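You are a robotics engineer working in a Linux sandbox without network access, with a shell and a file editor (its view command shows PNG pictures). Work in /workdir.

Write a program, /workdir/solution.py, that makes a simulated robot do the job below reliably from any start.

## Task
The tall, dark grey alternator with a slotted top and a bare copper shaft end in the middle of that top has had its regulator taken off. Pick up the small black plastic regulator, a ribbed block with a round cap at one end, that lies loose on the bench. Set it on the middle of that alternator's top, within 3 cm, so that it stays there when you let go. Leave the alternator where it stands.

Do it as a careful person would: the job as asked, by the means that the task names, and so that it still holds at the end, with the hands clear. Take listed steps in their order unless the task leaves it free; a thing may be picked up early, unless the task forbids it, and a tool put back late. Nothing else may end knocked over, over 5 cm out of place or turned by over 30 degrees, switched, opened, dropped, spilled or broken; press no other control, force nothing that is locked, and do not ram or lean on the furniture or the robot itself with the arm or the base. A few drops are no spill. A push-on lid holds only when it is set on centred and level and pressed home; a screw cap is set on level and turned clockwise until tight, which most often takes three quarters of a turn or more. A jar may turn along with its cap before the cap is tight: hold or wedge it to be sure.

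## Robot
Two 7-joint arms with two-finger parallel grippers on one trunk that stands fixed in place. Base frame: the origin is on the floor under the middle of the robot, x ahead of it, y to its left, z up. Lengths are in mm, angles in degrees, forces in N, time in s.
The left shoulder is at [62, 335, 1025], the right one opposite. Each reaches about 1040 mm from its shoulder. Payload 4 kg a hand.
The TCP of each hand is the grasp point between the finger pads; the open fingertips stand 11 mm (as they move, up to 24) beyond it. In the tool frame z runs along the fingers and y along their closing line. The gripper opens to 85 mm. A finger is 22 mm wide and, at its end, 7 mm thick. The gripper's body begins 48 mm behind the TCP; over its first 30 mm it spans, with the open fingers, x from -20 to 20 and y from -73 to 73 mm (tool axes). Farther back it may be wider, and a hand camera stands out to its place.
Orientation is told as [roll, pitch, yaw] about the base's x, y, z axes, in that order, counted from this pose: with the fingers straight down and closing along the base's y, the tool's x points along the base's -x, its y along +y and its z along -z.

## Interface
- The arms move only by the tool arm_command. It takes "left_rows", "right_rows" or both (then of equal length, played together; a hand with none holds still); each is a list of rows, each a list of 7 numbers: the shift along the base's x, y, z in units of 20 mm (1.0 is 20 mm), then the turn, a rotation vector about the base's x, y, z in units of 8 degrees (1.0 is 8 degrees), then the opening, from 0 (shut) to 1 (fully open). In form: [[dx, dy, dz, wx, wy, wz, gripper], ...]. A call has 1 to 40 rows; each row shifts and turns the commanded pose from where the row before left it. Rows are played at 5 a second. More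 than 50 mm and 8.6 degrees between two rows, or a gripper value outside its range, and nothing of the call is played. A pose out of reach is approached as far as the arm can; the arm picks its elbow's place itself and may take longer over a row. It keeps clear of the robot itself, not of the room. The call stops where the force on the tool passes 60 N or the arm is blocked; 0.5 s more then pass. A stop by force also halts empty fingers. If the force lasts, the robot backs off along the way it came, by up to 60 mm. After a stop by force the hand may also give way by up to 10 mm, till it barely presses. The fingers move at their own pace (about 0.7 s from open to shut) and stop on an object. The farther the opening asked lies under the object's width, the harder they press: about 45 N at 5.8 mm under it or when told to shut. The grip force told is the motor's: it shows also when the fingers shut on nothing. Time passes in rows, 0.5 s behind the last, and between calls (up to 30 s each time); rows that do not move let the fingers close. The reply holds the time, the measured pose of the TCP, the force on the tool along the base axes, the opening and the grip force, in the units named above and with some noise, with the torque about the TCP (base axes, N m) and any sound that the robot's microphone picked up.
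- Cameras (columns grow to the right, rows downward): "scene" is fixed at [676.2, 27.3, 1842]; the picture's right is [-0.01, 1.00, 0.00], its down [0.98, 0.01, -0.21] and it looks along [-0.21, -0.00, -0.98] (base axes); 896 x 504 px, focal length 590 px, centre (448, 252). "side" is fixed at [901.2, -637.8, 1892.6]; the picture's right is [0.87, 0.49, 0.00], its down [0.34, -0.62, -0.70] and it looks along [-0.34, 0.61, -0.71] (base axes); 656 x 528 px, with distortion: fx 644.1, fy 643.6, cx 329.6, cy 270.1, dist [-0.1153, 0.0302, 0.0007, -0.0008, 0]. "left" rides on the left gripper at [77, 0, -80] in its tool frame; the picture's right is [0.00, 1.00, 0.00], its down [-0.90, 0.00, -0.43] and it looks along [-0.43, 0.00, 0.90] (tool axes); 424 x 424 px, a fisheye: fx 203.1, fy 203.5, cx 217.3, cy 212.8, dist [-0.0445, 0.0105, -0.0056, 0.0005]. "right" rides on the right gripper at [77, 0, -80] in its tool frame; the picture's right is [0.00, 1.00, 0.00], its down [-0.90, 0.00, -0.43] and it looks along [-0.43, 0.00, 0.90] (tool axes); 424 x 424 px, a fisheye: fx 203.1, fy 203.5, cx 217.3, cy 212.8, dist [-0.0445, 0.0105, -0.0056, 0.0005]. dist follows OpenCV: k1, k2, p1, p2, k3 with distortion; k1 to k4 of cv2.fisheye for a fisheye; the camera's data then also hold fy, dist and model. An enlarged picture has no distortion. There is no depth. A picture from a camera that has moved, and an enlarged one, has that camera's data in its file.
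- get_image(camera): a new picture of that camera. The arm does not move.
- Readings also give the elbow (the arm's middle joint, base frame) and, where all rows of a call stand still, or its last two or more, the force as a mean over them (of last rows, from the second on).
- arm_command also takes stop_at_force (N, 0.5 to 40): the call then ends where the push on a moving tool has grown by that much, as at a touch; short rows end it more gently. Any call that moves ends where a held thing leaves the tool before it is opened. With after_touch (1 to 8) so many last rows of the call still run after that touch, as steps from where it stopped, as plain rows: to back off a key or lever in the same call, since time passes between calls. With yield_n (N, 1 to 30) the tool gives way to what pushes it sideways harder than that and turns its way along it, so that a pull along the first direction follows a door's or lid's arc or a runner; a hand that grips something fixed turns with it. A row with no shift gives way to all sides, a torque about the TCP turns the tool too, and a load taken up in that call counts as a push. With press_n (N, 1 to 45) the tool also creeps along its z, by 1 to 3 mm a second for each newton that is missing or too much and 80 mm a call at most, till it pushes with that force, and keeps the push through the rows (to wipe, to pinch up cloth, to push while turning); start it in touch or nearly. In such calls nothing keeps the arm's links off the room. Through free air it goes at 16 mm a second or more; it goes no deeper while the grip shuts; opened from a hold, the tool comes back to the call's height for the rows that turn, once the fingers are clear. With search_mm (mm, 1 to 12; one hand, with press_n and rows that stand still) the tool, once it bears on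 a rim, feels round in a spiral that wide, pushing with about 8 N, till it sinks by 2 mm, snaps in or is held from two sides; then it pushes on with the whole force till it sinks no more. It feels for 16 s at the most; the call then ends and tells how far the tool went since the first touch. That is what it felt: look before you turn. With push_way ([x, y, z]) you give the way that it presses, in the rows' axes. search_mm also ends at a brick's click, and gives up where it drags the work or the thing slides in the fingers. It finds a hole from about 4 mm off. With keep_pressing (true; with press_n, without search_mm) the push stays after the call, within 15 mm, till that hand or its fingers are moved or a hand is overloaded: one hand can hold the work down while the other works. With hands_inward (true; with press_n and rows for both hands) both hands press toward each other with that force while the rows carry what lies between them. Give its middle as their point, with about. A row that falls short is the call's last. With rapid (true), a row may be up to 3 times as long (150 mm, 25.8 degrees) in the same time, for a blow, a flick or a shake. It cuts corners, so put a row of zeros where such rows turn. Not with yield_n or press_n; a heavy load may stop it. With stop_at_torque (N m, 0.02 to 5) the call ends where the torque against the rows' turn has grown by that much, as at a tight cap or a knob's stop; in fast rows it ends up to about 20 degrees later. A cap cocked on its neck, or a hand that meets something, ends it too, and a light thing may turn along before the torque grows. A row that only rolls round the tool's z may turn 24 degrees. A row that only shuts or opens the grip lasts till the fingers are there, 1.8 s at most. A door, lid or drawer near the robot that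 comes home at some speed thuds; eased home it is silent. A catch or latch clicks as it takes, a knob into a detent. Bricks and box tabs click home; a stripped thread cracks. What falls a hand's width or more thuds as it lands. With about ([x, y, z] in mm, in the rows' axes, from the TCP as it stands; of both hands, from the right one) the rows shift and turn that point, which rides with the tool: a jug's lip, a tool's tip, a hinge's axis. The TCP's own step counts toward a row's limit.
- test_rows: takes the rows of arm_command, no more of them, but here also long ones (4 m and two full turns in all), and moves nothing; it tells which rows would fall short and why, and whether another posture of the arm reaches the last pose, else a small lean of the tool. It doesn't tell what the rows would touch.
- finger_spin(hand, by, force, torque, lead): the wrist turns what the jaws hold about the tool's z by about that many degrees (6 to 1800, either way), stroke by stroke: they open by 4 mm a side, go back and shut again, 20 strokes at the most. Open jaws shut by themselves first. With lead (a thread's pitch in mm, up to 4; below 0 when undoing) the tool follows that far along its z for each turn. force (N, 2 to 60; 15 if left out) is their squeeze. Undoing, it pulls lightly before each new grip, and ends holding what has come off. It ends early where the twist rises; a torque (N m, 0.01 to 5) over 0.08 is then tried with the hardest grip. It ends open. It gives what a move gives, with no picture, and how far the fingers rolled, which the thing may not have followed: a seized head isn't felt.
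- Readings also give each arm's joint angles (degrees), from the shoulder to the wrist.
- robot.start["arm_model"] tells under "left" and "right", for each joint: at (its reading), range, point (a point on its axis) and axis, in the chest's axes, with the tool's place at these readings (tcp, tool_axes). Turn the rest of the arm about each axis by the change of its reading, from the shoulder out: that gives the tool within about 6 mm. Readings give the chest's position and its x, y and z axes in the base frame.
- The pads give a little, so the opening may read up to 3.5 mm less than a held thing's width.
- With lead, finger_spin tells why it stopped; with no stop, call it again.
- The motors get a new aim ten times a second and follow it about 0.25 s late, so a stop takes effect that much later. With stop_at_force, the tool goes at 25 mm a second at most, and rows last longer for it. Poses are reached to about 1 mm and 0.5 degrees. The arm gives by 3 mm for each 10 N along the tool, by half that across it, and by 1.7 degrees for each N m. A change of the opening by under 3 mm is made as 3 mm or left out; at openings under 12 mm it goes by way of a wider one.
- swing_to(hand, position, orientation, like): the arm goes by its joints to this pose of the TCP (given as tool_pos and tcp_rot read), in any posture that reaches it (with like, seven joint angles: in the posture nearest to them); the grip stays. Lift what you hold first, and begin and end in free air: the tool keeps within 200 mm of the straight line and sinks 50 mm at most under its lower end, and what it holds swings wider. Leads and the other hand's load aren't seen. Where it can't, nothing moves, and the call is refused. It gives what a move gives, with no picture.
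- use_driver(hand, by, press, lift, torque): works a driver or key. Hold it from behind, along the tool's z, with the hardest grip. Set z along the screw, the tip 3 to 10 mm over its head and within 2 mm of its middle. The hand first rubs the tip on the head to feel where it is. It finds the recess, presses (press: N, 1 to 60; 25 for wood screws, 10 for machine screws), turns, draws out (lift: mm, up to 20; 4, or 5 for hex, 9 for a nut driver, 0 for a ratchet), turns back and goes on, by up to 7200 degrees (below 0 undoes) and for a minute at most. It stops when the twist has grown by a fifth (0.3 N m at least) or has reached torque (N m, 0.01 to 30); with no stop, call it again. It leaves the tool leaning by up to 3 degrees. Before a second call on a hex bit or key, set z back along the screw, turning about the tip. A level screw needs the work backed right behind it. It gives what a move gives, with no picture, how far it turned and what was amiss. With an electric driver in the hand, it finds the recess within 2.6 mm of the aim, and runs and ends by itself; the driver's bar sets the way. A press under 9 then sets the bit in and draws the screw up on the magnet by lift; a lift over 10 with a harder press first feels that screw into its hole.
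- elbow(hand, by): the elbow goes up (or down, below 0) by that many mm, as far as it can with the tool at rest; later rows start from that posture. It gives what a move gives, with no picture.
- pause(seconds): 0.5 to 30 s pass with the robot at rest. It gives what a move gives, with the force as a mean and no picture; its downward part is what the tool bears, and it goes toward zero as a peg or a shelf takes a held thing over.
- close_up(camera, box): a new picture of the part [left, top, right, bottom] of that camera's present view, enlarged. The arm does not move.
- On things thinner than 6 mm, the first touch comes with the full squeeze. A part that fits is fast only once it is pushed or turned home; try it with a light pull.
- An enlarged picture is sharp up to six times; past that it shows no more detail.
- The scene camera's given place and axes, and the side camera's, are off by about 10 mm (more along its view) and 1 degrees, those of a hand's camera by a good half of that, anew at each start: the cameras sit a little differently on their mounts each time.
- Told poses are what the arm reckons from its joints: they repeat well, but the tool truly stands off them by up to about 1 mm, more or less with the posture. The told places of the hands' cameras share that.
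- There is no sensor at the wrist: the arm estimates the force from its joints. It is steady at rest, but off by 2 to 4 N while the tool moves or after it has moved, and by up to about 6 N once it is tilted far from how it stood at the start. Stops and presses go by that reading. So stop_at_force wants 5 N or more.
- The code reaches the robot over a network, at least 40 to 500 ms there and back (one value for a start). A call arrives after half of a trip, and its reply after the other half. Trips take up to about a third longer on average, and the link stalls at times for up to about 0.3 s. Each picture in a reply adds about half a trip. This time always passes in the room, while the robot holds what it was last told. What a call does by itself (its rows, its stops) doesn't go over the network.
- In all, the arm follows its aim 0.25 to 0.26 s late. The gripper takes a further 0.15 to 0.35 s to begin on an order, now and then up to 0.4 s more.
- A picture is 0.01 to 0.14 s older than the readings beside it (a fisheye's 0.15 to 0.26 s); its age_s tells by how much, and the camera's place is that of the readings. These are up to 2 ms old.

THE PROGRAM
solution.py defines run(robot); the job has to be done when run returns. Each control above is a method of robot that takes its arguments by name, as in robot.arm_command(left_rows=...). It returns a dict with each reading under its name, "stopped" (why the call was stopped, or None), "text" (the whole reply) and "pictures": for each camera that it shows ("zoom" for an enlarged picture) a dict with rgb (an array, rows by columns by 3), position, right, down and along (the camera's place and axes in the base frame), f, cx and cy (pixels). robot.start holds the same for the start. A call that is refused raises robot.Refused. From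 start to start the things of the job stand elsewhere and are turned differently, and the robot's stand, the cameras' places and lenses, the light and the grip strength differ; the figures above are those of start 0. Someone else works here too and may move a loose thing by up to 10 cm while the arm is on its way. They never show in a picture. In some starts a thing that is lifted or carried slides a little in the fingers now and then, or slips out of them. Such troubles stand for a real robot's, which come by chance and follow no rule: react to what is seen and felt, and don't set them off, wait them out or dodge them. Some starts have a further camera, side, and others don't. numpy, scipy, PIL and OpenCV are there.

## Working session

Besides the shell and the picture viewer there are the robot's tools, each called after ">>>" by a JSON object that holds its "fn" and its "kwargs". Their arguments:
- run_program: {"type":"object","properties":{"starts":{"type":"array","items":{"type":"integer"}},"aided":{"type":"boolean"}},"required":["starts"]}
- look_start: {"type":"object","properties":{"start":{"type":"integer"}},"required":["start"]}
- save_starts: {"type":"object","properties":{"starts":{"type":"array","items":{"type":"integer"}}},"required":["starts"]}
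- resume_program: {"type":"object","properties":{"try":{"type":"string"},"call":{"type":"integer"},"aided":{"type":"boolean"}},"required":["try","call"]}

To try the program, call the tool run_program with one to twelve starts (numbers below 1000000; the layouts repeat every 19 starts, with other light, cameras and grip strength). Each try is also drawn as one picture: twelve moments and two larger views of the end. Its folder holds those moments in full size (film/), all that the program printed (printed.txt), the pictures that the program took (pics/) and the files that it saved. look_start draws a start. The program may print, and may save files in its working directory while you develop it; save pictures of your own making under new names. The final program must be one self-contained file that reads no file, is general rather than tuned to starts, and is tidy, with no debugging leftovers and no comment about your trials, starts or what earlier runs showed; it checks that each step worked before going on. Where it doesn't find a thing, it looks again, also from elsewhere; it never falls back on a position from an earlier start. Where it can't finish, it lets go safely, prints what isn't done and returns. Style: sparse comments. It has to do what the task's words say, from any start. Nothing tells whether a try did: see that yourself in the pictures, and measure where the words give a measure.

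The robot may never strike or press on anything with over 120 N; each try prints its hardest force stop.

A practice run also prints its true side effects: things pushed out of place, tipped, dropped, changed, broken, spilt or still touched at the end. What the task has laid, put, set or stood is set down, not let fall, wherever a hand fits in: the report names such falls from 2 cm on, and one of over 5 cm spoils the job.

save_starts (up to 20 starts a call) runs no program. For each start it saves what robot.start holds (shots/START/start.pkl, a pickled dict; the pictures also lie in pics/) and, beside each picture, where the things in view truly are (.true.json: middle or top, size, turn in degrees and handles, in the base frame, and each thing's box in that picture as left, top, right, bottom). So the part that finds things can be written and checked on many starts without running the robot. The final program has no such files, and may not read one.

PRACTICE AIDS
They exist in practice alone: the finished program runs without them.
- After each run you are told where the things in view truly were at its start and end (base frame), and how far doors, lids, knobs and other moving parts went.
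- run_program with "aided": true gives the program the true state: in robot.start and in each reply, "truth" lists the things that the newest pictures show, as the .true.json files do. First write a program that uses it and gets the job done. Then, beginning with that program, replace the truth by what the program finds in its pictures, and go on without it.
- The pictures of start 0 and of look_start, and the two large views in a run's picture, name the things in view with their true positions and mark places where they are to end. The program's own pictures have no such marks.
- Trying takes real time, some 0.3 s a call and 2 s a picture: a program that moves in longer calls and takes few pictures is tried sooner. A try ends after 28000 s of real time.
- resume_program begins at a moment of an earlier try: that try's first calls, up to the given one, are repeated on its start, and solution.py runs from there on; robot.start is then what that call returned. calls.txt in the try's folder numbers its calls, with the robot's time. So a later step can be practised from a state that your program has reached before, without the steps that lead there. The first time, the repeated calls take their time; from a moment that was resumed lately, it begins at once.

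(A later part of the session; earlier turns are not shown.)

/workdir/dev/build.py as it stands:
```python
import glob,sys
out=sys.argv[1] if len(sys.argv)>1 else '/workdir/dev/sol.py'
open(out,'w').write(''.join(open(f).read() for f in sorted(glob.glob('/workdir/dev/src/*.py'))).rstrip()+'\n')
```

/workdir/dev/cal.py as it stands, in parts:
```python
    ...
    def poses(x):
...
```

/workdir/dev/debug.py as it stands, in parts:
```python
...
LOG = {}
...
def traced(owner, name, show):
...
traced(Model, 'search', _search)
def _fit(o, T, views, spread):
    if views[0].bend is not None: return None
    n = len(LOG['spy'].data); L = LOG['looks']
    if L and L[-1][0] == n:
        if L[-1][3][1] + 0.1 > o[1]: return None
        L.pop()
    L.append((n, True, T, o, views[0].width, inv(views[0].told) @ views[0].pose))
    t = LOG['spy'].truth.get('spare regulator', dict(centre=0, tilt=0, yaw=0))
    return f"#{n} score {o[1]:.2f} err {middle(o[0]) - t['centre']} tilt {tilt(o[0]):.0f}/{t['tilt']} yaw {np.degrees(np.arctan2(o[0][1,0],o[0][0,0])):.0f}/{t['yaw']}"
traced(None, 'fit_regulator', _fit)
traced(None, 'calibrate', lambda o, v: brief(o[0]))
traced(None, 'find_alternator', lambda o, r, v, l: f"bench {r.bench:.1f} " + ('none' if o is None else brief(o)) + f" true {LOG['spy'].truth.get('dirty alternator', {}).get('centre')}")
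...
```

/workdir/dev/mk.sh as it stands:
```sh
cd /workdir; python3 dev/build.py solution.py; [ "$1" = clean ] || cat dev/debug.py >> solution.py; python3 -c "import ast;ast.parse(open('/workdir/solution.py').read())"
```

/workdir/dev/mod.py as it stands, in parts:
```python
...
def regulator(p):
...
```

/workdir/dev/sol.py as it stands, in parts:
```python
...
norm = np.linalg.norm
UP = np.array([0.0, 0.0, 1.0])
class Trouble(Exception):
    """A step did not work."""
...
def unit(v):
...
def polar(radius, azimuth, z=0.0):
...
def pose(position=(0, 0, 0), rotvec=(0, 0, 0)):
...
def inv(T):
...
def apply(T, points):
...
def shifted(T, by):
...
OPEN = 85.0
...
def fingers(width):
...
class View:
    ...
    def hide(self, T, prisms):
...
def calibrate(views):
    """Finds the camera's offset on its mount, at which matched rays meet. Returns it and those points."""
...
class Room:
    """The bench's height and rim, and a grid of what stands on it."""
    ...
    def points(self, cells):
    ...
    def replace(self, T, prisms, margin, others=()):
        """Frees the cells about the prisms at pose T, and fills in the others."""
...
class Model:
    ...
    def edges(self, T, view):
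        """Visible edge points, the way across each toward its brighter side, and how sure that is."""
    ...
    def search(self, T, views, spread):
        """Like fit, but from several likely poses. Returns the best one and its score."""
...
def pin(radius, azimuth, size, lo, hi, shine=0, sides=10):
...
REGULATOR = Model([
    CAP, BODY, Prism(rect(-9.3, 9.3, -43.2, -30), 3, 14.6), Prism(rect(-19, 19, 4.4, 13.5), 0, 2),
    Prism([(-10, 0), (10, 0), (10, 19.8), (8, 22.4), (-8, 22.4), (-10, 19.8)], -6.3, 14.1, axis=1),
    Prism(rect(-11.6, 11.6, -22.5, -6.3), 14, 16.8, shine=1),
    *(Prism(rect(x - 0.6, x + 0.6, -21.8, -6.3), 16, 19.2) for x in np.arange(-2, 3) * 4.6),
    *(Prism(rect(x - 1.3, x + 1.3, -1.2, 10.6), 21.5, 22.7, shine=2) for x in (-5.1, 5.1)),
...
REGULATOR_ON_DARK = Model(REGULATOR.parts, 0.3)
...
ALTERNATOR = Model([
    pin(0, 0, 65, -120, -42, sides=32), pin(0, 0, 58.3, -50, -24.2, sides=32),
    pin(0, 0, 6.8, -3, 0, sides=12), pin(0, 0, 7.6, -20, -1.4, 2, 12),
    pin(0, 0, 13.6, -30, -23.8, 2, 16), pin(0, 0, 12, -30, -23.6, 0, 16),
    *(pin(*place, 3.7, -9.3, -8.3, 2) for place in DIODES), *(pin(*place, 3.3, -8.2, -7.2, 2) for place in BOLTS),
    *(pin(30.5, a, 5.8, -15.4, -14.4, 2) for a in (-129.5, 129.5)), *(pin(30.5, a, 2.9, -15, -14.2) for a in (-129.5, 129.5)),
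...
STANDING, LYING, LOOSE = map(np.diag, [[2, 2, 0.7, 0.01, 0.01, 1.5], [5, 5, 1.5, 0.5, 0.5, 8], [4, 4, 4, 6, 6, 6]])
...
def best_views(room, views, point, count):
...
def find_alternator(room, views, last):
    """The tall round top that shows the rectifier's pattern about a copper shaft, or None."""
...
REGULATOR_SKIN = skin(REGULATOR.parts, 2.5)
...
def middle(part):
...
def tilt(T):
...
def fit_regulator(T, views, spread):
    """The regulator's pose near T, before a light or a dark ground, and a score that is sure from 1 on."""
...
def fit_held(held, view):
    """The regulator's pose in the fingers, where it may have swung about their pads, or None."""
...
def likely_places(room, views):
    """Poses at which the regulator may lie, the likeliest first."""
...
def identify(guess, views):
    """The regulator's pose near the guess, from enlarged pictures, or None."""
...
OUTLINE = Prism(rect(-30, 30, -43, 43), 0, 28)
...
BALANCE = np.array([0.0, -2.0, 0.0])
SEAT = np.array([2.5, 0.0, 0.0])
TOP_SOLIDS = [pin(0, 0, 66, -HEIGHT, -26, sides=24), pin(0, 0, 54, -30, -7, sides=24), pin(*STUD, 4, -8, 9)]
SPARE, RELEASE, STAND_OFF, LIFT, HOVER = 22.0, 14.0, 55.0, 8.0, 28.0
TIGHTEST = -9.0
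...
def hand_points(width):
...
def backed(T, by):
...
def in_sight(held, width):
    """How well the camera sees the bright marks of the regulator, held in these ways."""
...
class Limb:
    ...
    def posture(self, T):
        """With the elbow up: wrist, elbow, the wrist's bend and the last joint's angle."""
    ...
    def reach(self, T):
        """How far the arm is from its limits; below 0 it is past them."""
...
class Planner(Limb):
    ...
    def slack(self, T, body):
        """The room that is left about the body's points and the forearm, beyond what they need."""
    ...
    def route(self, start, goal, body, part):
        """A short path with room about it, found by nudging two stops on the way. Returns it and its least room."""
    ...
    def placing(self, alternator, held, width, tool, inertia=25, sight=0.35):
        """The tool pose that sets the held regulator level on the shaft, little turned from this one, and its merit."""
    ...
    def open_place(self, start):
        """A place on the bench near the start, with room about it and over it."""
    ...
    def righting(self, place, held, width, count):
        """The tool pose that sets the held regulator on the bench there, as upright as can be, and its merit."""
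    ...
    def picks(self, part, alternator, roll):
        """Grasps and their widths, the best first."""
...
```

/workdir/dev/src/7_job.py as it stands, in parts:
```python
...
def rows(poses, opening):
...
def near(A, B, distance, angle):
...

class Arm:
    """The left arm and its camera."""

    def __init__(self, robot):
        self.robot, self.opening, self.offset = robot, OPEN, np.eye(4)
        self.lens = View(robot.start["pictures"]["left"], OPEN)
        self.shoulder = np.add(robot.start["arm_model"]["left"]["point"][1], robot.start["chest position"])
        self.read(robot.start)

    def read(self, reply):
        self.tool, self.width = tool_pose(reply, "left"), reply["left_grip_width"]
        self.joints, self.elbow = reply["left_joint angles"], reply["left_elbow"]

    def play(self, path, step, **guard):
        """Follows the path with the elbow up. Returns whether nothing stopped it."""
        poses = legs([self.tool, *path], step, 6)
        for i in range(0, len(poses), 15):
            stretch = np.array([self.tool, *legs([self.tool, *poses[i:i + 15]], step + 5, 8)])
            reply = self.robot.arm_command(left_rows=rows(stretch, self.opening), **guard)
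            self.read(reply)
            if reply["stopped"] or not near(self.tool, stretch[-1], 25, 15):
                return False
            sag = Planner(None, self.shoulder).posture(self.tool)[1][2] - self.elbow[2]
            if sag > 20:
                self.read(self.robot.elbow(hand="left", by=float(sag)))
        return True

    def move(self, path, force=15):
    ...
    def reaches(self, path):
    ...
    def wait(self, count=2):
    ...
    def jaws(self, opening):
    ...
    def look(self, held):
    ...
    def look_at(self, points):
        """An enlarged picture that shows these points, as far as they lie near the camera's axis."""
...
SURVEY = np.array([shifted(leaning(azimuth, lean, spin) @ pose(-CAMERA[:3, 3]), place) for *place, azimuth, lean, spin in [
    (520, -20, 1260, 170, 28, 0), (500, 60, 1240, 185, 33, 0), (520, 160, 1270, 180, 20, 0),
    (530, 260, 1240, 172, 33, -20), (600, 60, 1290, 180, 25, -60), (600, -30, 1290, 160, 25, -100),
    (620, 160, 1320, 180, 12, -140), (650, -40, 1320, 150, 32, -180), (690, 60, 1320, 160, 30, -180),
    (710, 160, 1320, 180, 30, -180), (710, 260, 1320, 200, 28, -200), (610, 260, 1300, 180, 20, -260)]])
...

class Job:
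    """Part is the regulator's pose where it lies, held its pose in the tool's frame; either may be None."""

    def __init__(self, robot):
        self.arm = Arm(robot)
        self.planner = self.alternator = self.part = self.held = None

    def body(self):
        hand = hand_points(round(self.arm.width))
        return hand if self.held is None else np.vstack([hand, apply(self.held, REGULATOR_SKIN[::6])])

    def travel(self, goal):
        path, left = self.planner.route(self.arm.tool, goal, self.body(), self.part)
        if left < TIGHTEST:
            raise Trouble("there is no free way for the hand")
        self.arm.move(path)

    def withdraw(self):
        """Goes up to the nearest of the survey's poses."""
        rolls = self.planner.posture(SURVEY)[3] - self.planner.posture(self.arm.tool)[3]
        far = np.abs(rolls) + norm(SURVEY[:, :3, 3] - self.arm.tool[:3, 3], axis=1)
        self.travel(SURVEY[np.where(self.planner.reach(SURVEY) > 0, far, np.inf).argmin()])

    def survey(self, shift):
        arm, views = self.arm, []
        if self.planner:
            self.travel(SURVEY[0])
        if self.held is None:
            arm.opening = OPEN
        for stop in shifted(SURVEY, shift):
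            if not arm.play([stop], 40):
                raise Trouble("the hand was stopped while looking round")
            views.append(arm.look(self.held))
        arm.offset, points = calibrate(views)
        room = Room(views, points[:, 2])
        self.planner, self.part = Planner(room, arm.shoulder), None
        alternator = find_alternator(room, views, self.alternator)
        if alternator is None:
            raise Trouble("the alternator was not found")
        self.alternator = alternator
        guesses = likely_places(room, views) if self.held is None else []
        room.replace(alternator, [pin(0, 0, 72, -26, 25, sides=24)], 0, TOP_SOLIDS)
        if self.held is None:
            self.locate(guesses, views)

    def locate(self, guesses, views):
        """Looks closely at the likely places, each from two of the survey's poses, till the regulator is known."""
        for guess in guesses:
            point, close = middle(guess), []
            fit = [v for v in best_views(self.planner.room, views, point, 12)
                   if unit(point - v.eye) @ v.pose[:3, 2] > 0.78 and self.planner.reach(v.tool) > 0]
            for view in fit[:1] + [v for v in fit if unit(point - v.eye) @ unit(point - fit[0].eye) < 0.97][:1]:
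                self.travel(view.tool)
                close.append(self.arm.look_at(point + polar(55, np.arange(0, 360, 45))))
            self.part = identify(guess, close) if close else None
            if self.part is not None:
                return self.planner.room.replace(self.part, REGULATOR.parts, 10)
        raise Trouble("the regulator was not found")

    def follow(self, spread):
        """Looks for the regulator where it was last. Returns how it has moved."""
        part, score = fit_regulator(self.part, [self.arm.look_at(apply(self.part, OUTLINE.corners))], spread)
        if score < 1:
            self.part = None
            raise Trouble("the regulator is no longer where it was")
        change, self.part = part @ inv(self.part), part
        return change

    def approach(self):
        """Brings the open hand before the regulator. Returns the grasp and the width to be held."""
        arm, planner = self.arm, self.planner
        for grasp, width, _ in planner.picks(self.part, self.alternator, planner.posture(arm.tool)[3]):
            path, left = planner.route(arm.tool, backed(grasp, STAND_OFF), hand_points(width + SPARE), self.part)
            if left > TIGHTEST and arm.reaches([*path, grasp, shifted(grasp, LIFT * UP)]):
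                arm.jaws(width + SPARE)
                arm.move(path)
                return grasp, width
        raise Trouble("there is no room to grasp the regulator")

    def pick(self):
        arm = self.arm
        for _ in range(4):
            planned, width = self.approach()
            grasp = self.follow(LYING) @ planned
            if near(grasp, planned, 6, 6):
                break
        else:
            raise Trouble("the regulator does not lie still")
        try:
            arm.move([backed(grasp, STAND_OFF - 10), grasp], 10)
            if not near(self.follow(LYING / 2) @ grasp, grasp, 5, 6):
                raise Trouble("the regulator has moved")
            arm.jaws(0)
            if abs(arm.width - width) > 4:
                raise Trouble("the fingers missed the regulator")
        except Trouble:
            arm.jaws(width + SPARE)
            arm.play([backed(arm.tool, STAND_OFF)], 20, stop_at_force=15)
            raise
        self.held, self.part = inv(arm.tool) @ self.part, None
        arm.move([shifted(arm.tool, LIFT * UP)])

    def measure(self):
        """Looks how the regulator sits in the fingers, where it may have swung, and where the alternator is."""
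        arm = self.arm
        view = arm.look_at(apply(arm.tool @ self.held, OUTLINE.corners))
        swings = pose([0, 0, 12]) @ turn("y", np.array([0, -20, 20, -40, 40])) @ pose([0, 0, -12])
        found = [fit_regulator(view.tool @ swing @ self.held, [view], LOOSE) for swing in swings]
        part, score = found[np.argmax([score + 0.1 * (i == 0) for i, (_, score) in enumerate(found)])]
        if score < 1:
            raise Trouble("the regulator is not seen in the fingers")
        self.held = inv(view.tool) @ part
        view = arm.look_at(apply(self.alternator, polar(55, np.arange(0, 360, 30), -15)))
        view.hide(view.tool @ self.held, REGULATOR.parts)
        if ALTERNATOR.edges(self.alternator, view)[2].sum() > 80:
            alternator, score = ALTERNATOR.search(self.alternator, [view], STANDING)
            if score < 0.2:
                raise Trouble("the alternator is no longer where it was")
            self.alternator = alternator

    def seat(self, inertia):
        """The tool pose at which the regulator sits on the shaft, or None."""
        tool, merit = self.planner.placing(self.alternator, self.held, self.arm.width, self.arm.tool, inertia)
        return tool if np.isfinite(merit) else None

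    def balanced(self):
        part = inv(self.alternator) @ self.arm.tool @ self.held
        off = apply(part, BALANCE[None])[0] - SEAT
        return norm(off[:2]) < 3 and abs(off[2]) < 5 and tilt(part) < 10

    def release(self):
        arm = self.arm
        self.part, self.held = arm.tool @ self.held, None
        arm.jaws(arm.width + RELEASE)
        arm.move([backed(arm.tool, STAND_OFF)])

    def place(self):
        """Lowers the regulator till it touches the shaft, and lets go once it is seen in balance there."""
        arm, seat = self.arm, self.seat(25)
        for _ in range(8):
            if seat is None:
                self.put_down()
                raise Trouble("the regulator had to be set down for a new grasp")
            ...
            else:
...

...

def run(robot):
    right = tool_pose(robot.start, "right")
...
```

```bash
cd /workdir; python3 - <<'EOF'
p='dev/src/7_job.py'; s=open(p).read()
s=s.replace('''class Arm:
    """The left arm and its camera."""

    def __init__(self, robot):
        self.robot,''','''class Arm(Limb):
    """The left arm and its camera."""

    def __init__(self, robot):
        super().__init__(np.add(robot.start["arm_model"]["left"]["point"][1], robot.start["chest position"]))
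        self.robot,''')
s=s.replace('''        self.shoulder = np.add(robot.start["arm_model"]["left"]["point"][1], robot.start["chest position"])
''','')
s=s.replace('''        self.joints, self.elbow = reply["left_joint angles"], reply["left_elbow"]
''','''        self.elbow, self.stopped = reply["left_elbow"], reply.get("stopped")
''')
s=s.replace('''            reply = self.robot.arm_command(left_rows=rows(stretch, self.opening), **guard)
            self.read(reply)
            if reply["stopped"] or not near''','''            self.read(self.robot.arm_command(left_rows=rows(stretch, self.opening), **guard))
            if self.stopped or not near''')
s=s.replace('Planner(None, self.shoulder).posture(self.tool)','self.posture(self.tool)')
s=s.replace('Returns whether nothing stopped it.','Returns whether it got to the end.')
a=s.index('class Job:')
s=s[:a]+'''class Job:
    """Part is the regulator's pose where it lies, held its pose in the tool's frame; either may be None."""

    def __init__(self, robot):
        self.arm = Arm(robot)
        self.planner = self.alternator = self.part = self.held = None
        self.close = []

    def body(self):
        hand = hand_points(round(self.arm.width))
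        return hand if self.held is None else np.vstack([hand, apply(self.held, REGULATOR_SKIN[::6])])

    def travel(self, goal):
        start = self.arm.tool
        tight = self.planner.slack(start, self.body()) - 3
        path, left = self.planner.route(start, goal, self.body(), self.part)
        if left < min(TIGHTEST, tight):
            raise Trouble("there is no free way for the hand")
        self.arm.move(path)

    def withdraw(self):
        """Goes up to the nearest of the survey's poses."""
        arm = self.arm
        far = np.abs(arm.posture(SURVEY)[3] - arm.posture(arm.tool)[3]) + norm(SURVEY[:, :3, 3] - arm.tool[:3, 3], axis=1)
        self.travel(SURVEY[np.where(arm.reach(SURVEY) > 0, far, np.inf).argmin()])

    def survey(self, shift):
        arm, views = self.arm, []
        if self.planner:
            self.travel(SURVEY[0])
        if self.held is None:
            arm.opening = OPEN
        for stop in shifted(SURVEY, shift):
            arm.play([stop], 40)
            if arm.stopped:
                raise Trouble("the hand was stopped while looking round")
            views.append(arm.look(self.held))
        arm.offset, points = calibrate(views)
        room = Room(views, points[:, 2])
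        self.planner, self.part = Planner(room, arm.shoulder), None
        alternator = find_alternator(room, views, self.alternator)
        if alternator is None:
            raise Trouble("the alternator was not found")
        self.alternator = alternator
        guesses = likely_places(room, views) if self.held is None else []
        room.replace(alternator, [pin(0, 0, 72, -26, 25, sides=24)], 0, TOP_SOLIDS)
        if self.held is None:
            self.locate(guesses, views)

    def locate(self, guesses, views):
        """Looks closely at the likely places, each from two of the survey's poses, till the regulator is known."""
        for guess in guesses:
            point, self.close = middle(guess), []
            fit = [v for v in best_views(self.planner.room, views, point, 12)
                   if unit(point - v.eye) @ v.pose[:3, 2] > 0.78 and self.arm.reach(v.tool) > 0]
            for view in fit[:1] + [v for v in fit if unit(point - v.eye) @ unit(point - fit[0].eye) < 0.97][:1]:
                self.travel(view.tool)
                self.close.append(self.arm.look_at(point + polar(55, np.arange(0, 360, 45))))
            self.part = identify(guess, self.close) if self.close else None
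            if self.part is not None:
                return self.planner.room.replace(self.part, REGULATOR.parts, 10)
        raise Trouble("the regulator was not found")

    def follow(self, spread):
        """Looks for the regulator where it was last. Returns how it has moved."""
        last, view = self.part, self.arm.look_at(apply(self.part, OUTLINE.corners))
        part, score = fit_regulator(last, [view], spread)
        if score < 1:
            self.part = None
            raise Trouble("the regulator is no longer where it was")
        self.close = self.close[-2:] * near(part, last, 4, 4) + [view]
        self.part = fit_regulator(part, self.close, spread / 2)[0]
        return self.part @ inv(last)

    def approach(self):
        """Brings the open hand before the regulator. Returns the grasp and the width to be held."""
        arm, planner = self.arm, self.planner
        for grasp, width, _ in planner.picks(self.part, self.alternator, arm.posture(arm.tool)[3]):
            path, left = planner.route(arm.tool, backed(grasp, STAND_OFF), hand_points(width + SPARE), self.part)
            if left > TIGHTEST and arm.reaches([*path, grasp, shifted(grasp, LIFT * UP)]):
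                arm.jaws(width + SPARE)
                arm.move(path)
                return grasp, width
        raise Trouble("there is no room to grasp the regulator")

    def pick(self):
        arm = self.arm
        for _ in range(4):
            planned, width = self.approach()
            grasp = self.follow(LYING) @ planned
            if near(grasp, planned, 6, 6):
                break
        else:
            raise Trouble("the regulator does not lie still")
        try:
            arm.move([backed(grasp, STAND_OFF - 10), grasp], 10)
            if not near(self.follow(LYING / 2) @ grasp, grasp, 5, 6):
                raise Trouble("the regulator has moved")
            arm.jaws(0)
            if abs(arm.width - width) > 4:
                raise Trouble("the fingers missed the regulator")
        except Trouble:
            arm.jaws(width + SPARE)
            arm.play([backed(arm.tool, STAND_OFF)], 20, stop_at_force=15)
            raise
        self.held, self.part, self.close = inv(arm.tool) @ self.part, None, []
        arm.move([shifted(arm.tool, LIFT * UP)])

    def measure(self):
        """Looks how the regulator sits in the fingers. Returns whether it was seen there."""
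        held = fit_held(self.held, self.arm.look_at(apply(self.arm.tool @ self.held, OUTLINE.corners)))
        if held is not None:
            self.held = held
        return held is not None

    def sight_alternator(self):
        view = self.arm.look_at(apply(self.alternator, polar(55, np.arange(0, 360, 30), -15)))
        view.hide(view.tool @ self.held, REGULATOR.parts)
        if ALTERNATOR.edges(self.alternator, view)[2].sum() > 80:
            alternator, score = ALTERNATOR.search(self.alternator, [view], STANDING)
            if score < 0.2:
                raise Trouble("the alternator is no longer where it was")
            self.alternator = alternator

    def seat(self, inertia, sight):
        """The tool pose at which the regulator sits on the shaft, or None."""
        tool, merit = self.planner.placing(self.alternator, self.held, self.arm.width, self.arm.tool, inertia, sight)
        return tool if np.isfinite(merit) else None

    def balanced(self):
        part = inv(self.alternator) @ self.arm.tool @ self.held
        off = apply(part, BALANCE[None])[0] - SEAT
        return norm(off[:2]) < 3 and abs(off[2]) < 5 and tilt(part) < 10

    def release(self):
        arm = self.arm
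        self.part, self.held = arm.tool @ self.held, None
        arm.jaws(arm.width + RELEASE)
        arm.move([backed(arm.tool, STAND_OFF)])

    def place(self):
        """Lowers the regulator till it touches the shaft, and lets go once it is seen in balance there."""
        arm, seat = self.arm, self.seat(25, 0.34)
        for _ in range(6):
            if seat is None:
                break
            hover = shifted(seat, HOVER * UP)
            if near(arm.tool, hover, 18, 15):
                arm.move([shifted(seat, 12 * UP)], 8)
                touching = not arm.play([shifted(seat, -8 * UP)], 2, stop_at_force=5)
                seen = self.measure()
                if touching and seen and self.balanced():
                    return self.release()
                arm.move([shifted(arm.tool, (hover[2, 3] - arm.tool[2, 3]) * UP)])
            else:
                self.travel(hover)
            if not self.measure():
                break
            self.sight_alternator()
            seat = self.seat(5, 0.2)
        self.put_down()
        raise Trouble("the regulator had to be set down for a new grasp")

    def put_down(self):
        arm = self.arm
        place = self.planner.open_place(arm.tool[:3, 3])
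        tool, merit = self.planner.righting(place, self.held, arm.width, 12000)
        if not np.isfinite(merit):
            raise Trouble("there is no room to set the regulator down")
        self.travel(shifted(tool, HOVER * UP))
        arm.play([shifted(tool, -8 * UP)], 2, stop_at_force=5)
        self.release()

    def off_middle(self):
        part = inv(self.alternator) @ self.part
        return norm(middle(part)[:2]) if abs(middle(part)[2] - 10) < 15 and tilt(part) < 40 else np.inf

    def check(self):
        self.follow(LOOSE)
        self.withdraw()
        self.follow(LOOSE)
        if self.off_middle() > 22:
            raise Trouble("the regulator lies off the middle")

    def feel(self):
        """Notes whether the regulator has left the fingers."""
        if self.held is not None:
            self.arm.wait(5)
            if self.arm.width < 8:
                self.held = None


'''+s[s.index('def run(robot)'):]
open(p,'w').write(s)
p='dev/debug.py'; s=open(p).read()
a=s.index('def _fit('); b=s.index("traced(None, 'calibrate'")
s=s[:a]+'''def _err(T):
    t = LOG['spy'].truth.get('spare regulator', dict(centre=0, tilt=0, yaw=0))
    return f"err {middle(T) - t['centre']} tilt {tilt(T):.0f}/{t['tilt']} yaw {np.degrees(np.arctan2(T[1,0],T[0,0])):.0f}/{t['yaw']}"
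def _fit(o, T, views, spread):
    if views[0].bend is not None or np.abs(spread[3:, :3]).max() > 0: return None
    n = len(LOG['spy'].data); v = views[-1]
    LOG['looks'].append((n, True, T, o, v.width, inv(v.told) @ v.pose))
    return f"#{n} {len(views)}v score {o[1]:.2f} {_err(o[0])}"
traced(None, 'fit_regulator', _fit)
def _held(o, held, v):
    n = len(LOG['spy'].data)
    LOG['looks'].append((n, True, v.tool @ held, (v.tool @ (held if o is None else o), 0), v.width, inv(v.told) @ v.pose))
    if o is None: return f"#{n} none"
    T = v.tool @ o
    return f"#{n} scores {REGULATOR.score(T,[v]):.2f} {REGULATOR_ON_DARK.score(T,[v]):.2f} sight {in_sight(o[None], v.width)[0]:.2f} {_err(T)}"
traced(None, 'fit_held', _held)
'''+s[b:]
open(p,'w').write(s)
EOF
sh dev/mk.sh
```

```text
(no output)
```

>>> {"fn": "run_program", "kwargs": {"starts": [14,18,5,16,17,19], "aided": true}}

```text
start 14: the program crashed; ended at 130 s after 56 calls; force stops 0; side effects: none; picture: runs/019_start14/film.png
truly, at the start (base frame, mm): spare regulator middle [879.0, 138.0, 894.0], turned 180.0 degrees; dirty alternator middle [725.0, -108.0, 956.0], turned -78.0 degrees; red test probe middle [634.0, 1.0, 885.0], turned -22.0 degrees; black test probe middle [669.0, -61.0, 885.0], turned -26.0 degrees
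truly, at the end (base frame, mm): spare regulator middle [879.0, 138.0, 894.0], turned 180.0 degrees; dirty alternator middle [725.0, -108.0, 956.0], turned -78.0 degrees; yellow hold button middle [778.0, 184.0, 912.0], slid to -0.0 (shut 0.0, open 2.0); multimeter dial middle [753.0, 162.0, 915.0], turned to 0.0 degrees (shut -100.0, open 100.0); digital multimeter middle [762.0, 163.0, 901.0], turned -86.0 degrees; wrench socket middle [837.0, 113.0, 1070.0], turned to 0.0 degrees (shut 0.0, open 360.0); battery release button middle [861.0, 24.0, 914.0], slid to -0.0 (shut 0.0, open 2.0); wrench battery middle [874.0, -24.0, 901.0], turned 105.0 degrees; cordless impact wrench middle [869.0, -7.0, 1013.0], turned 105.0 degrees; penetrating oil can middle [847.0, 323.0, 974.0], turned -111.0 degrees; flat bit middle [702.0, 246.0, 890.0], turned -114.0 degrees; flat bit middle [701.0, 257.0, 890.0], turned -117.0 degrees; old alternator middle [965.0, 284.0, 951.0], turned -90.0 degrees; short brown hose middle [791.0, 337.0, 886.0]; red tool tin middle [671.0, 262.0, 892.0], turned -19.0 degrees; cross bit middle [663.0, 260.0, 890.0], turned -103.0 degrees
truly, parts that move: wrench socket turns from 0 (shut) to 360 (open) degrees: 0 at the start, 0 to 0 on the way, 0 at the end; multimeter dial turns from -100 (shut) to 100 (open) degrees: 0 at the start, 0 to 0 on the way, 0 at the end; battery release button slides from 0 (shut) to 2 (open) mm: -0 at the start, -0 to -0 on the way, -0 at the end; yellow hold button slides from 0 (shut) to 2 (open) mm: -0 at the start, -0 to -0 on the way, -0 at the end; red spray button slides from 0 (shut) to 2 (open) mm: -0 at the start, -0 to -0 on the way, -0 at the end; wrench trigger slides from 0 (shut) to 7 (open) mm: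 -0 at the start, -0 to -0 on the way, -0 at the end; red tin lid turns from 0 (shut) to 180 (open) degrees: 180 at the start, 180 to 180 on the way, 180 at the end
Traceback (most recent call last):
  File "solution.py", line 1345, in run
    _run(LOG['spy'])
    ~~~~^^^^^^^^^^^^
  File "solution.py", line 1244, in run
    job.pick()
    ~~~~~~~~^^
  File "solution.py", line 1133, in pick
    grasp = self.follow(LYING) @ planned
            ~~~~~~~~~~~^^^^^^^
  File "solution.py", line 1114, in follow
    self.close = self.close[-2:] * near(part, last, 4, 4) + [view]
                 ~~~~~~~~~~~~~~~~^~~~~~~~~~~~~~~~~~~~~~~~
TypeError: can't multiply sequence by non-int of type 'numpy.bool'

start 18: the program crashed; ended at 150 s after 60 calls; force stops 0; side effects: none; picture: runs/019_start18/film.png
truly, at the start (base frame, mm): spare regulator middle [766.0, 129.0, 894.0], turned 89.0 degrees; dirty alternator middle [625.0, -58.0, 956.0], turned -78.0 degrees; red test probe middle [534.0, 51.0, 885.0], turned -22.0 degrees; red test lead middle [501.0, 85.0, 831.0]; cross bit middle [563.0, 310.0, 890.0], turned -103.0 degrees; black test probe middle [569.0, -11.0, 885.0], turned -26.0 degrees; wrench socket middle [737.0, 163.0, 1070.0], turned to 0.0 degrees (shut 0.0, open 360.0); cross bit middle [563.0, 324.0, 890.0], turned -105.0 degrees; red tool tin middle [571.0, 312.0, 892.0], turned -19.0 degrees; multimeter dial middle [653.0, 212.0, 915.0], turned to 0.0 degrees (shut -100.0, open 100.0); flat bit middle [602.0, 296.0, 890.0], turned -114.0 degrees; black test lead middle [501.0, 54.0, 806.0]; flat bit middle [601.0, 307.0, 890.0], turned -117.0 degrees; digital multimeter middle [662.0, 213.0, 901.0], turned -86.0 degrees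; red tin lid middle [591.0, 369.0, 892.0], turned to 180.0 degrees (shut 0.0, open 180.0); hand impact driver middle [609.0, -314.0, 895.0], turned -75.0 degrees
truly, at the end (base frame, mm): spare regulator middle [766.0, 129.0, 894.0], turned 89.0 degrees; dirty alternator middle [625.0, -58.0, 956.0], turned -78.0 degrees; battery release button middle [761.0, 74.0, 914.0], slid to -0.0 (shut 0.0, open 2.0); multimeter dial middle [653.0, 212.0, 915.0], turned to 0.0 degrees (shut -100.0, open 100.0); digital multimeter middle [662.0, 213.0, 901.0], turned -86.0 degrees; wrench battery middle [774.0, 26.0, 901.0], turned 105.0 degrees; wrench socket middle [737.0, 163.0, 1070.0], turned to 0.0 degrees (shut 0.0, open 360.0); cordless impact wrench middle [769.0, 43.0, 1013.0], turned 105.0 degrees; red test probe middle [534.0, 51.0, 885.0], turned -22.0 degrees; black test probe middle [569.0, -11.0, 885.0], turned -26.0 degrees; small nut middle [754.0, -40.0, 882.0], turned -90.0 degrees; red test lead middle [501.0, 85.0, 831.0]; flat bit middle [602.0, 296.0, 890.0], turned -114.0 degrees; flat bit middle [601.0, 307.0, 890.0], turned -117.0 degrees; black test lead middle [501.0, 54.0, 806.0]; cross bit middle [563.0, 310.0, 890.0], turned -103.0 degrees
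truly, parts that move: wrench socket turns from 0 (shut) to 360 (open) degrees: 0 at the start, 0 to 0 on the way, 0 at the end; multimeter dial turns from -100 (shut) to 100 (open) degrees: 0 at the start, 0 to 0 on the way, 0 at the end; red tin lid turns from 0 (shut) to 180 (open) degrees: 180 at the start, 180 to 180 on the way, 180 at the end; wrench trigger slides from 0 (shut) to 7 (open) mm: -0 at the start, -0 to -0 on the way, -0 at the end; battery release button slides from 0 (shut) to 2 (open) mm: -0 at the start, -0 to -0 on the way, -0 at the end; red spray button slides from 0 (shut) to 2 (open) mm: -0 at the start, -0 to -0 on the way, -0 at the end
Traceback (most recent call last):
  File "solution.py", line 1345, in run
    _run(LOG['spy'])
    ~~~~^^^^^^^^^^^^
  File "solution.py", line 1244, in run
    job.pick()
    ~~~~~~~~^^
  File "solution.py", line 1133, in pick
    grasp = self.follow(LYING) @ planned
            ~~~~~~~~~~~^^^^^^^
  File "solution.py", line 1114, in follow
    self.close = self.close[-2:] * near(part, last, 4, 4) + [view]
                 ~~~~~~~~~~~~~~~~^~~~~~~~~~~~~~~~~~~~~~~~
TypeError: can't multiply sequence by non-int of type 'numpy.bool'

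start 5: the program crashed; ended at 144 s after 54 calls; force stops 0; side effects: none; picture: runs/019_start5/film.png
truly, at the start (base frame, mm): spare regulator middle [744.0, 110.0, 894.0], turned -162.0 degrees; dirty alternator middle [725.0, -58.0, 956.0], turned -78.0 degrees; red test probe middle [634.0, 51.0, 885.0], turned -22.0 degrees; black test probe middle [669.0, -11.0, 885.0], turned -26.0 degrees
truly, at the end (base frame, mm): spare regulator middle [744.0, 110.0, 894.0], turned -162.0 degrees; dirty alternator middle [725.0, -58.0, 956.0], turned -78.0 degrees; multimeter dial middle [753.0, 212.0, 915.0], turned to 0.0 degrees (shut -100.0, open 100.0); digital multimeter middle [762.0, 213.0, 901.0], turned -86.0 degrees; wrench socket middle [837.0, 163.0, 1070.0], turned to 0.0 degrees (shut 0.0, open 360.0); flat bit middle [702.0, 296.0, 890.0], turned -114.0 degrees; red test probe middle [634.0, 51.0, 885.0], turned -22.0 degrees; flat bit middle [701.0, 307.0, 890.0], turned -117.0 degrees; wrench trigger middle [866.0, 54.0, 1020.0], slid to -0.0 (shut 0.0, open 7.0); cross bit middle [663.0, 310.0, 890.0], turned -103.0 degrees; red tool tin middle [671.0, 312.0, 892.0], turned -19.0 degrees; red test lead middle [601.0, 85.0, 831.0]; cross bit middle [663.0, 324.0, 890.0], turned -105.0 degrees; black test probe middle [669.0, -11.0, 885.0], turned -26.0 degrees; wrench battery middle [874.0, 26.0, 901.0], turned 105.0 degrees; cordless impact wrench middle [869.0, 43.0, 1013.0], turned 105.0 degrees
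truly, parts that move: wrench socket turns from 0 (shut) to 360 (open) degrees: 0 at the start, 0 to 0 on the way, 0 at the end; multimeter dial turns from -100 (shut) to 100 (open) degrees: 0 at the start, 0 to 0 on the way, 0 at the end; wrench trigger slides from 0 (shut) to 7 (open) mm: -0 at the start, -0 to -0 on the way, -0 at the end; red spray button slides from 0 (shut) to 2 (open) mm: -0 at the start, -0 to -0 on the way, -0 at the end; red tin lid turns from 0 (shut) to 180 (open) degrees: 180 at the start, 180 to 180 on the way, 180 at the end; battery release button slides from 0 (shut) to 2 (open) mm: -0 at the start, -0 to -0 on the way, -0 at the end
Traceback (most recent call last):
  File "solution.py", line 1345, in run
    _run(LOG['spy'])
    ~~~~^^^^^^^^^^^^
  File "solution.py", line 1244, in run
    job.pick()
    ~~~~~~~~^^
  File "solution.py", line 1133, in pick
    grasp = self.follow(LYING) @ planned
            ~~~~~~~~~~~^^^^^^^
  File "solution.py", line 1114, in follow
    self.close = self.close[-2:] * near(part, last, 4, 4) + [view]
                 ~~~~~~~~~~~~~~~~^~~~~~~~~~~~~~~~~~~~~~~~
TypeError: can't multiply sequence by non-int of type 'numpy.bool'

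start 16: the program crashed; ended at 141 s after 55 calls; force stops 0; side effects: none; picture: runs/019_start16/film.png
truly, at the start (base frame, mm): spare regulator middle [709.0, 107.0, 894.0], turned -74.0 degrees; dirty alternator middle [675.0, -58.0, 956.0], turned -78.0 degrees; red test probe middle [584.0, 51.0, 885.0], turned -22.0 degrees; red test lead middle [551.0, 85.0, 831.0]; cross bit middle [613.0, 310.0, 890.0], turned -103.0 degrees; black test probe middle [619.0, -11.0, 885.0], turned -26.0 degrees; cross bit middle [613.0, 324.0, 890.0], turned -105.0 degrees; red tool tin middle [621.0, 312.0, 892.0], turned -19.0 degrees; hand impact driver middle [659.0, -314.0, 895.0], turned -75.0 degrees; flat bit middle [652.0, 296.0, 890.0], turned -114.0 degrees; black test lead middle [551.0, 54.0, 806.0]
truly, at the end (base frame, mm): spare regulator middle [709.0, 107.0, 894.0], turned -74.0 degrees; dirty alternator middle [675.0, -58.0, 956.0], turned -78.0 degrees; multimeter dial middle [703.0, 212.0, 915.0], turned to 0.0 degrees (shut -100.0, open 100.0); red test probe middle [584.0, 51.0, 885.0], turned -22.0 degrees; digital multimeter middle [712.0, 213.0, 901.0], turned -86.0 degrees; black test probe middle [619.0, -11.0, 885.0], turned -26.0 degrees; battery release button middle [811.0, 74.0, 914.0], slid to -0.0 (shut 0.0, open 2.0); wrench socket middle [787.0, 163.0, 1070.0], turned to 0.0 degrees (shut 0.0, open 360.0); red test lead middle [551.0, 85.0, 831.0]; wrench battery middle [824.0, 26.0, 901.0], turned 105.0 degrees; cordless impact wrench middle [819.0, 43.0, 1013.0], turned 105.0 degrees; black test lead middle [551.0, 54.0, 806.0]; flat bit middle [652.0, 296.0, 890.0], turned -114.0 degrees; flat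 bit middle [651.0, 307.0, 890.0], turned -117.0 degrees; cross bit middle [613.0, 310.0, 890.0], turned -103.0 degrees; red tool tin middle [621.0, 312.0, 892.0], turned -19.0 degrees
truly, parts that move: wrench socket turns from 0 (shut) to 360 (open) degrees: 0 at the start, 0 to 0 on the way, 0 at the end; battery release button slides from 0 (shut) to 2 (open) mm: -0 at the start, -0 to -0 on the way, -0 at the end; multimeter dial turns from -100 (shut) to 100 (open) degrees: 0 at the start, 0 to 0 on the way, 0 at the end; red spray button slides from 0 (shut) to 2 (open) mm: -0 at the start, -0 to -0 on the way, -0 at the end; red tin lid turns from 0 (shut) to 180 (open) degrees: 180 at the start, 180 to 180 on the way, 180 at the end
Traceback (most recent call last):
  File "solution.py", line 1345, in run
    _run(LOG['spy'])
    ~~~~^^^^^^^^^^^^
  File "solution.py", line 1244, in run
    job.pick()
    ~~~~~~~~^^
  File "solution.py", line 1133, in pick
    grasp = self.follow(LYING) @ planned
            ~~~~~~~~~~~^^^^^^^
  File "solution.py", line 1114, in follow
    self.close = self.close[-2:] * near(part, last, 4, 4) + [view]
                 ~~~~~~~~~~~~~~~~^~~~~~~~~~~~~~~~~~~~~~~~
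TypeError: can't multiply sequence by non-int of type 'numpy.bool'

start 17: the program crashed; ended at 136 s after 54 calls; force stops 0; side effects: none; picture: runs/019_start17/film.png
truly, at the start (base frame, mm): spare regulator middle [708.0, 111.0, 894.0], turned -105.0 degrees; dirty alternator middle [675.0, -58.0, 956.0], turned -78.0 degrees; red test probe middle [584.0, 51.0, 885.0], turned -22.0 degrees; black test probe middle [619.0, -11.0, 885.0], turned -26.0 degrees; red test lead middle [551.0, 85.0, 831.0]; cross bit middle [613.0, 310.0, 890.0], turned -103.0 degrees; cross bit middle [613.0, 324.0, 890.0], turned -105.0 degrees; red tool tin middle [621.0, 312.0, 892.0], turned -19.0 degrees; flat bit middle [652.0, 296.0, 890.0], turned -114.0 degrees
truly, at the end (base frame, mm): spare regulator middle [708.0, 111.0, 894.0], turned -105.0 degrees; dirty alternator middle [675.0, -58.0, 956.0], turned -78.0 degrees; multimeter dial middle [703.0, 212.0, 915.0], turned to 0.0 degrees (shut -100.0, open 100.0); digital multimeter middle [712.0, 213.0, 901.0], turned -86.0 degrees; yellow hold button middle [728.0, 234.0, 912.0], slid to -0.0 (shut 0.0, open 2.0); red test probe middle [584.0, 51.0, 885.0], turned -22.0 degrees; battery release button middle [811.0, 74.0, 914.0], slid to -0.0 (shut 0.0, open 2.0); wrench socket middle [787.0, 163.0, 1070.0], turned to 0.0 degrees (shut 0.0, open 360.0); black test probe middle [619.0, -11.0, 885.0], turned -26.0 degrees; wrench trigger middle [816.0, 54.0, 1020.0], slid to -0.0 (shut 0.0, open 7.0); red test lead middle [551.0, 85.0, 831.0]; flat bit middle [652.0, 296.0, 890.0], turned -114.0 degrees; wrench battery middle [824.0, 26.0, 901.0], turned 105.0 degrees; cordless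 impact wrench middle [819.0, 43.0, 1013.0], turned 105.0 degrees; flat bit middle [651.0, 307.0, 890.0], turned -117.0 degrees; black test lead middle [551.0, 54.0, 806.0]
truly, parts that move: wrench socket turns from 0 (shut) to 360 (open) degrees: 0 at the start, 0 to 0 on the way, 0 at the end; battery release button slides from 0 (shut) to 2 (open) mm: -0 at the start, -0 to -0 on the way, -0 at the end; multimeter dial turns from -100 (shut) to 100 (open) degrees: 0 at the start, 0 to 0 on the way, 0 at the end; yellow hold button slides from 0 (shut) to 2 (open) mm: -0 at the start, -0 to -0 on the way, -0 at the end; wrench trigger slides from 0 (shut) to 7 (open) mm: -0 at the start, -0 to -0 on the way, -0 at the end; red spray button slides from 0 (shut) to 2 (open) mm: -0 at the start, -0 to -0 on the way, -0 at the end; red tin lid turns from 0 (shut) to 180 (open) degrees: 180 at the start, 180 to 180 on the way, 180 at the end
Traceback (most recent call last):
  File "solution.py", line 1345, in run
    _run(LOG['spy'])
    ~~~~^^^^^^^^^^^^
  File "solution.py", line 1244, in run
    job.pick()
    ~~~~~~~~^^
  File "solution.py", line 1133, in pick
    grasp = self.follow(LYING) @ planned
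            ~~~~~~~~~~~^^^^^^^
  File "solution.py", line 1114, in follow
    self.close = self.close[-2:] * near(part, last, 4, 4) + [view]
                 ~~~~~~~~~~~~~~~~^~~~~~~~~~~~~~~~~~~~~~~~
TypeError: can't multiply sequence by non-int of type 'numpy.bool'

start 19: the program crashed; ended at 139 s after 56 calls; force stops 0; side effects: none; picture: runs/019_start19/film.png
truly, at the start (base frame, mm): spare regulator middle [724.0, 144.0, 894.0], turned 9.0 degrees; dirty alternator middle [675.0, -8.0, 956.0], turned -78.0 degrees; black test probe middle [619.0, 39.0, 885.0], turned -26.0 degrees; red test probe middle [584.0, 101.0, 885.0], turned -22.0 degrees
truly, at the end (base frame, mm): spare regulator middle [724.0, 144.0, 894.0], turned 9.0 degrees; dirty alternator middle [675.0, -8.0, 956.0], turned -78.0 degrees; multimeter dial middle [703.0, 262.0, 915.0], turned to 0.0 degrees (shut -100.0, open 100.0); digital multimeter middle [712.0, 263.0, 901.0], turned -86.0 degrees; yellow hold button middle [728.0, 284.0, 912.0], slid to -0.0 (shut 0.0, open 2.0); wrench socket middle [787.0, 213.0, 1070.0], turned to 0.0 degrees (shut 0.0, open 360.0); flat bit middle [652.0, 346.0, 890.0], turned -114.0 degrees; flat bit middle [651.0, 357.0, 890.0], turned -117.0 degrees; red test probe middle [584.0, 101.0, 885.0], turned -22.0 degrees; wrench battery middle [824.0, 76.0, 901.0], turned 105.0 degrees; cordless impact wrench middle [820.0, 93.0, 1013.0], turned 105.0 degrees; cross bit middle [613.0, 360.0, 890.0], turned -103.0 degrees; red tool tin middle [621.0, 362.0, 892.0], turned -19.0 degrees; black test probe middle [619.0, 39.0, 885.0], turned -26.0 degrees; cross bit middle [613.0, 374.0, 890.0], turned -105.0 degrees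; red test lead middle [552.0, 135.0, 831.0]
truly, parts that move: wrench trigger slides from 0 (shut) to 7 (open) mm: -0 at the start, -0 to -0 on the way, -0 at the end; wrench socket turns from 0 (shut) to 360 (open) degrees: 0 at the start, 0 to 0 on the way, 0 at the end; multimeter dial turns from -100 (shut) to 100 (open) degrees: 0 at the start, 0 to 0 on the way, 0 at the end; yellow hold button slides from 0 (shut) to 2 (open) mm: -0 at the start, -0 to -0 on the way, -0 at the end; red spray button slides from 0 (shut) to 2 (open) mm: -0 at the start, -0 to -0 on the way, -0 at the end; red tin lid turns from 0 (shut) to 180 (open) degrees: 180 at the start, 180 to 180 on the way, 180 at the end; battery release button slides from 0 (shut) to 2 (open) mm: -0 at the start, -0 to -0 on the way, -0 at the end
Traceback (most recent call last):
  File "solution.py", line 1345, in run
    _run(LOG['spy'])
    ~~~~^^^^^^^^^^^^
  File "solution.py", line 1244, in run
    job.pick()
    ~~~~~~~~^^
  File "solution.py", line 1133, in pick
    grasp = self.follow(LYING) @ planned
            ~~~~~~~~~~~^^^^^^^
  File "solution.py", line 1114, in follow
    self.close = self.close[-2:] * near(part, last, 4, 4) + [view]
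                 ~~~~~~~~~~~~~~~~^~~~~~~~~~~~~~~~~~~~~~~~
TypeError: can't multiply sequence by non-int of type 'numpy.bool'
```

```bash
cd /workdir; sed -i 's/self.close = self.close\[-2:\] \* near(part, last, 4, 4) + \[view\]/self.close = [*self.close[-2:], view] if near(part, last, 4, 4) else [view]/' dev/src/7_job.py; sh dev/mk.sh; python3 -m pyflakes solution.py 2>&1 | head; for s in 14 18 5; do python3 dev/lg.py 019_start$s | grep -v rows | cut -c1-170; done
```

```text
python3.13: No module named pyflakes
== 019_start14
 find_alternator bench 881.6 [727.1 -108.5 1024.1] rpy [-0. -0. 12.] true [725, -108, 956]
 likely_places [878.8 136.7 890.7]/168 [577.9 632.7 891.7]/167 [667.3 -353.7 887.7]/168
 route 22 poses left 64.7
#41 zoom | reg [879, 138, 894] yaw 180.0 tilt 0
 route 33 poses left 33.1
#46 zoom | reg [879, 138, 894] yaw 180.0 tilt 0
 identify 2 views score 0.73 [880.3 137. 894.8] tilt 0 true [[879, 138, 894], 180, 0]
 picks 4
 w29 [871.6 114. 916.8] lean 43 az 130 low roll -94 slack -0.2
 w29 [871.5 113.8 916.6] lean 43 az 130 low roll -93 slack -0.7
 w29 [879.3 111. 914.7] lean 52 az 123 flip roll 79 slack -7.2
 route 79 poses left 1.0
#56 zoom | reg [879, 138, 894] yaw 180.0 tilt 0
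 fit_regulator #56 1v score 1.80 err [2.9 1.6 2. ] tilt 1/0 yaw -180/180.0
== 019_start18
 find_alternator bench 881.7 [625.2 -58.4 1025.1] rpy [-0. -0. 12.1] true [625, -58, 956]
 likely_places [765.1 128.3 888.2]/167 [479.1 531.7 891.7]/168 [477.3 437.7 892.6]/167 [581.3 -294.7 891.4]/168
 route 52 poses left 31.3
#43 zoom | reg [766, 129, 894] yaw 89.0 tilt 0
 route 22 poses left 7.0
#47 zoom | reg [766, 129, 894] yaw 89.0 tilt 0
 identify 2 views score 0.82 [765.3 129.1 894.7] tilt 1 true [[766, 129, 894], 89, 0]
 picks 4
 w29 [720.5 125.4 908.9] lean 61 az 196 flip roll -142 slack 1.9
 w29 [719.5 125.1 908.6] lean 61 az 196 flip roll -141 slack 1.8
 w29 [728. 128.8 916.9] lean 42 az 187 low roll 96 slack 6.3
 route 109 poses left 2.1
#56 elbow 44 -> [193, 163.9, 1388.1]
#60 zoom | reg [766, 129, 894] yaw 89.0 tilt 0
 fit_regulator #60 1v score 1.97 err [-1. -0.9 -0.2] tilt 0/0 yaw 89/89.0
== 019_start5
 find_alternator bench 882.5 [725.9 -57.5 1024.5] rpy [-0. -0. 12.1] true [725, -58, 956]
 likely_places [744. 109.7 891.1]/168 [669.5 -297.4 889.1]/168
 route 52 poses left 35.3
#43 zoom | reg [744, 110, 894] yaw -162.0 tilt 0
 route 16 poses left 36.7
#47 zoom | reg [744, 110, 894] yaw -162.0 tilt 0
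 identify 2 views score 0.67 [744.4 111.1 895.1] tilt 0 true [[744, 110, 894], -162, 0]
 picks 12
 w42 [739.5 125.9 909.5] lean 31 az 104 flip roll 84 slack 10.0
 w42 [739.7 125.8 909.4] lean 31 az 102 flip roll 85 slack 10.1
 w29 [752.7 85. 911.4] lean 33 az 108 flip roll 78 slack 10.1
 route 31 poses left 18.9
#54 zoom | reg [744, 110, 894] yaw -162.0 tilt 0
 fit_regulator #54 1v score 2.08 err [-0.1 1.5 0.5] tilt 0/0 yaw -162/-162.0
```

>>> {"fn": "run_program", "kwargs": {"starts": [14], "aided": true}}

```text
start 14: the program ran to its end; ended at 192 s after 78 calls; force stops 0; side effects: none; picture: runs/020_start14/film.png
truly, at the start (base frame, mm): spare regulator middle [879.0, 138.0, 894.0], turned 180.0 degrees; dirty alternator middle [725.0, -108.0, 956.0], turned -78.0 degrees; red test probe middle [634.0, 1.0, 885.0], turned -22.0 degrees; black test probe middle [669.0, -61.0, 885.0], turned -26.0 degrees
truly, at the end (base frame, mm): spare regulator middle [731.0, -109.0, 1037.0], turned -137.0 degrees; dirty alternator middle [725.0, -108.0, 956.0], turned -78.0 degrees; wrench socket middle [837.0, 113.0, 1070.0], turned to 0.0 degrees (shut 0.0, open 360.0); cordless impact wrench middle [869.0, -7.0, 1013.0], turned 105.0 degrees; red test probe middle [634.0, 1.0, 885.0], turned -22.0 degrees; black test probe middle [669.0, -61.0, 885.0], turned -26.0 degrees; multimeter dial middle [753.0, 162.0, 915.0], turned to 0.0 degrees (shut -100.0, open 100.0); battery release button middle [861.0, 24.0, 914.0], slid to -0.0 (shut 0.0, open 2.0); red test lead middle [601.0, 35.0, 831.0]; digital multimeter middle [762.0, 163.0, 901.0], turned -86.0 degrees; wrench battery middle [874.0, -24.0, 901.0], turned 105.0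 degrees; yellow hold button middle [778.0, 184.0, 912.0], slid to -0.0 (shut 0.0, open 2.0); vented cover middle [839.0, -155.0, 891.0], turned -82.0 degrees; small nut middle [854.0, -90.0, 882.0], turned -90.0 degrees; black test lead middle [601.0, 4.0, 806.0]; flat bit middle [702.0, 246.0, 890.0], turned -114.0 degrees
truly, parts that move: wrench socket turns from 0 (shut) to 360 (open) degrees: 0 at the start, 0 to 0 on the way, 0 at the end; multimeter dial turns from -100 (shut) to 100 (open) degrees: 0 at the start, 0 to 0 on the way, 0 at the end; battery release button slides from 0 (shut) to 2 (open) mm: -0 at the start, -0 to -0 on the way, -0 at the end; yellow hold button slides from 0 (shut) to 2 (open) mm: -0 at the start, -0 to -0 on the way, -0 at the end; red spray button slides from 0 (shut) to 2 (open) mm: -0 at the start, -0 to -0 on the way, -0 at the end; wrench trigger slides from 0 (shut) to 7 (open) mm: -0 at the start, -0 to -0 on the way, -0 at the end; red tin lid turns from 0 (shut) to 180 (open) degrees: 180 at the start, 180 to 180 on the way, 180 at the end
Done: the regulator rests on the alternator, 5 mm from the middle.
```

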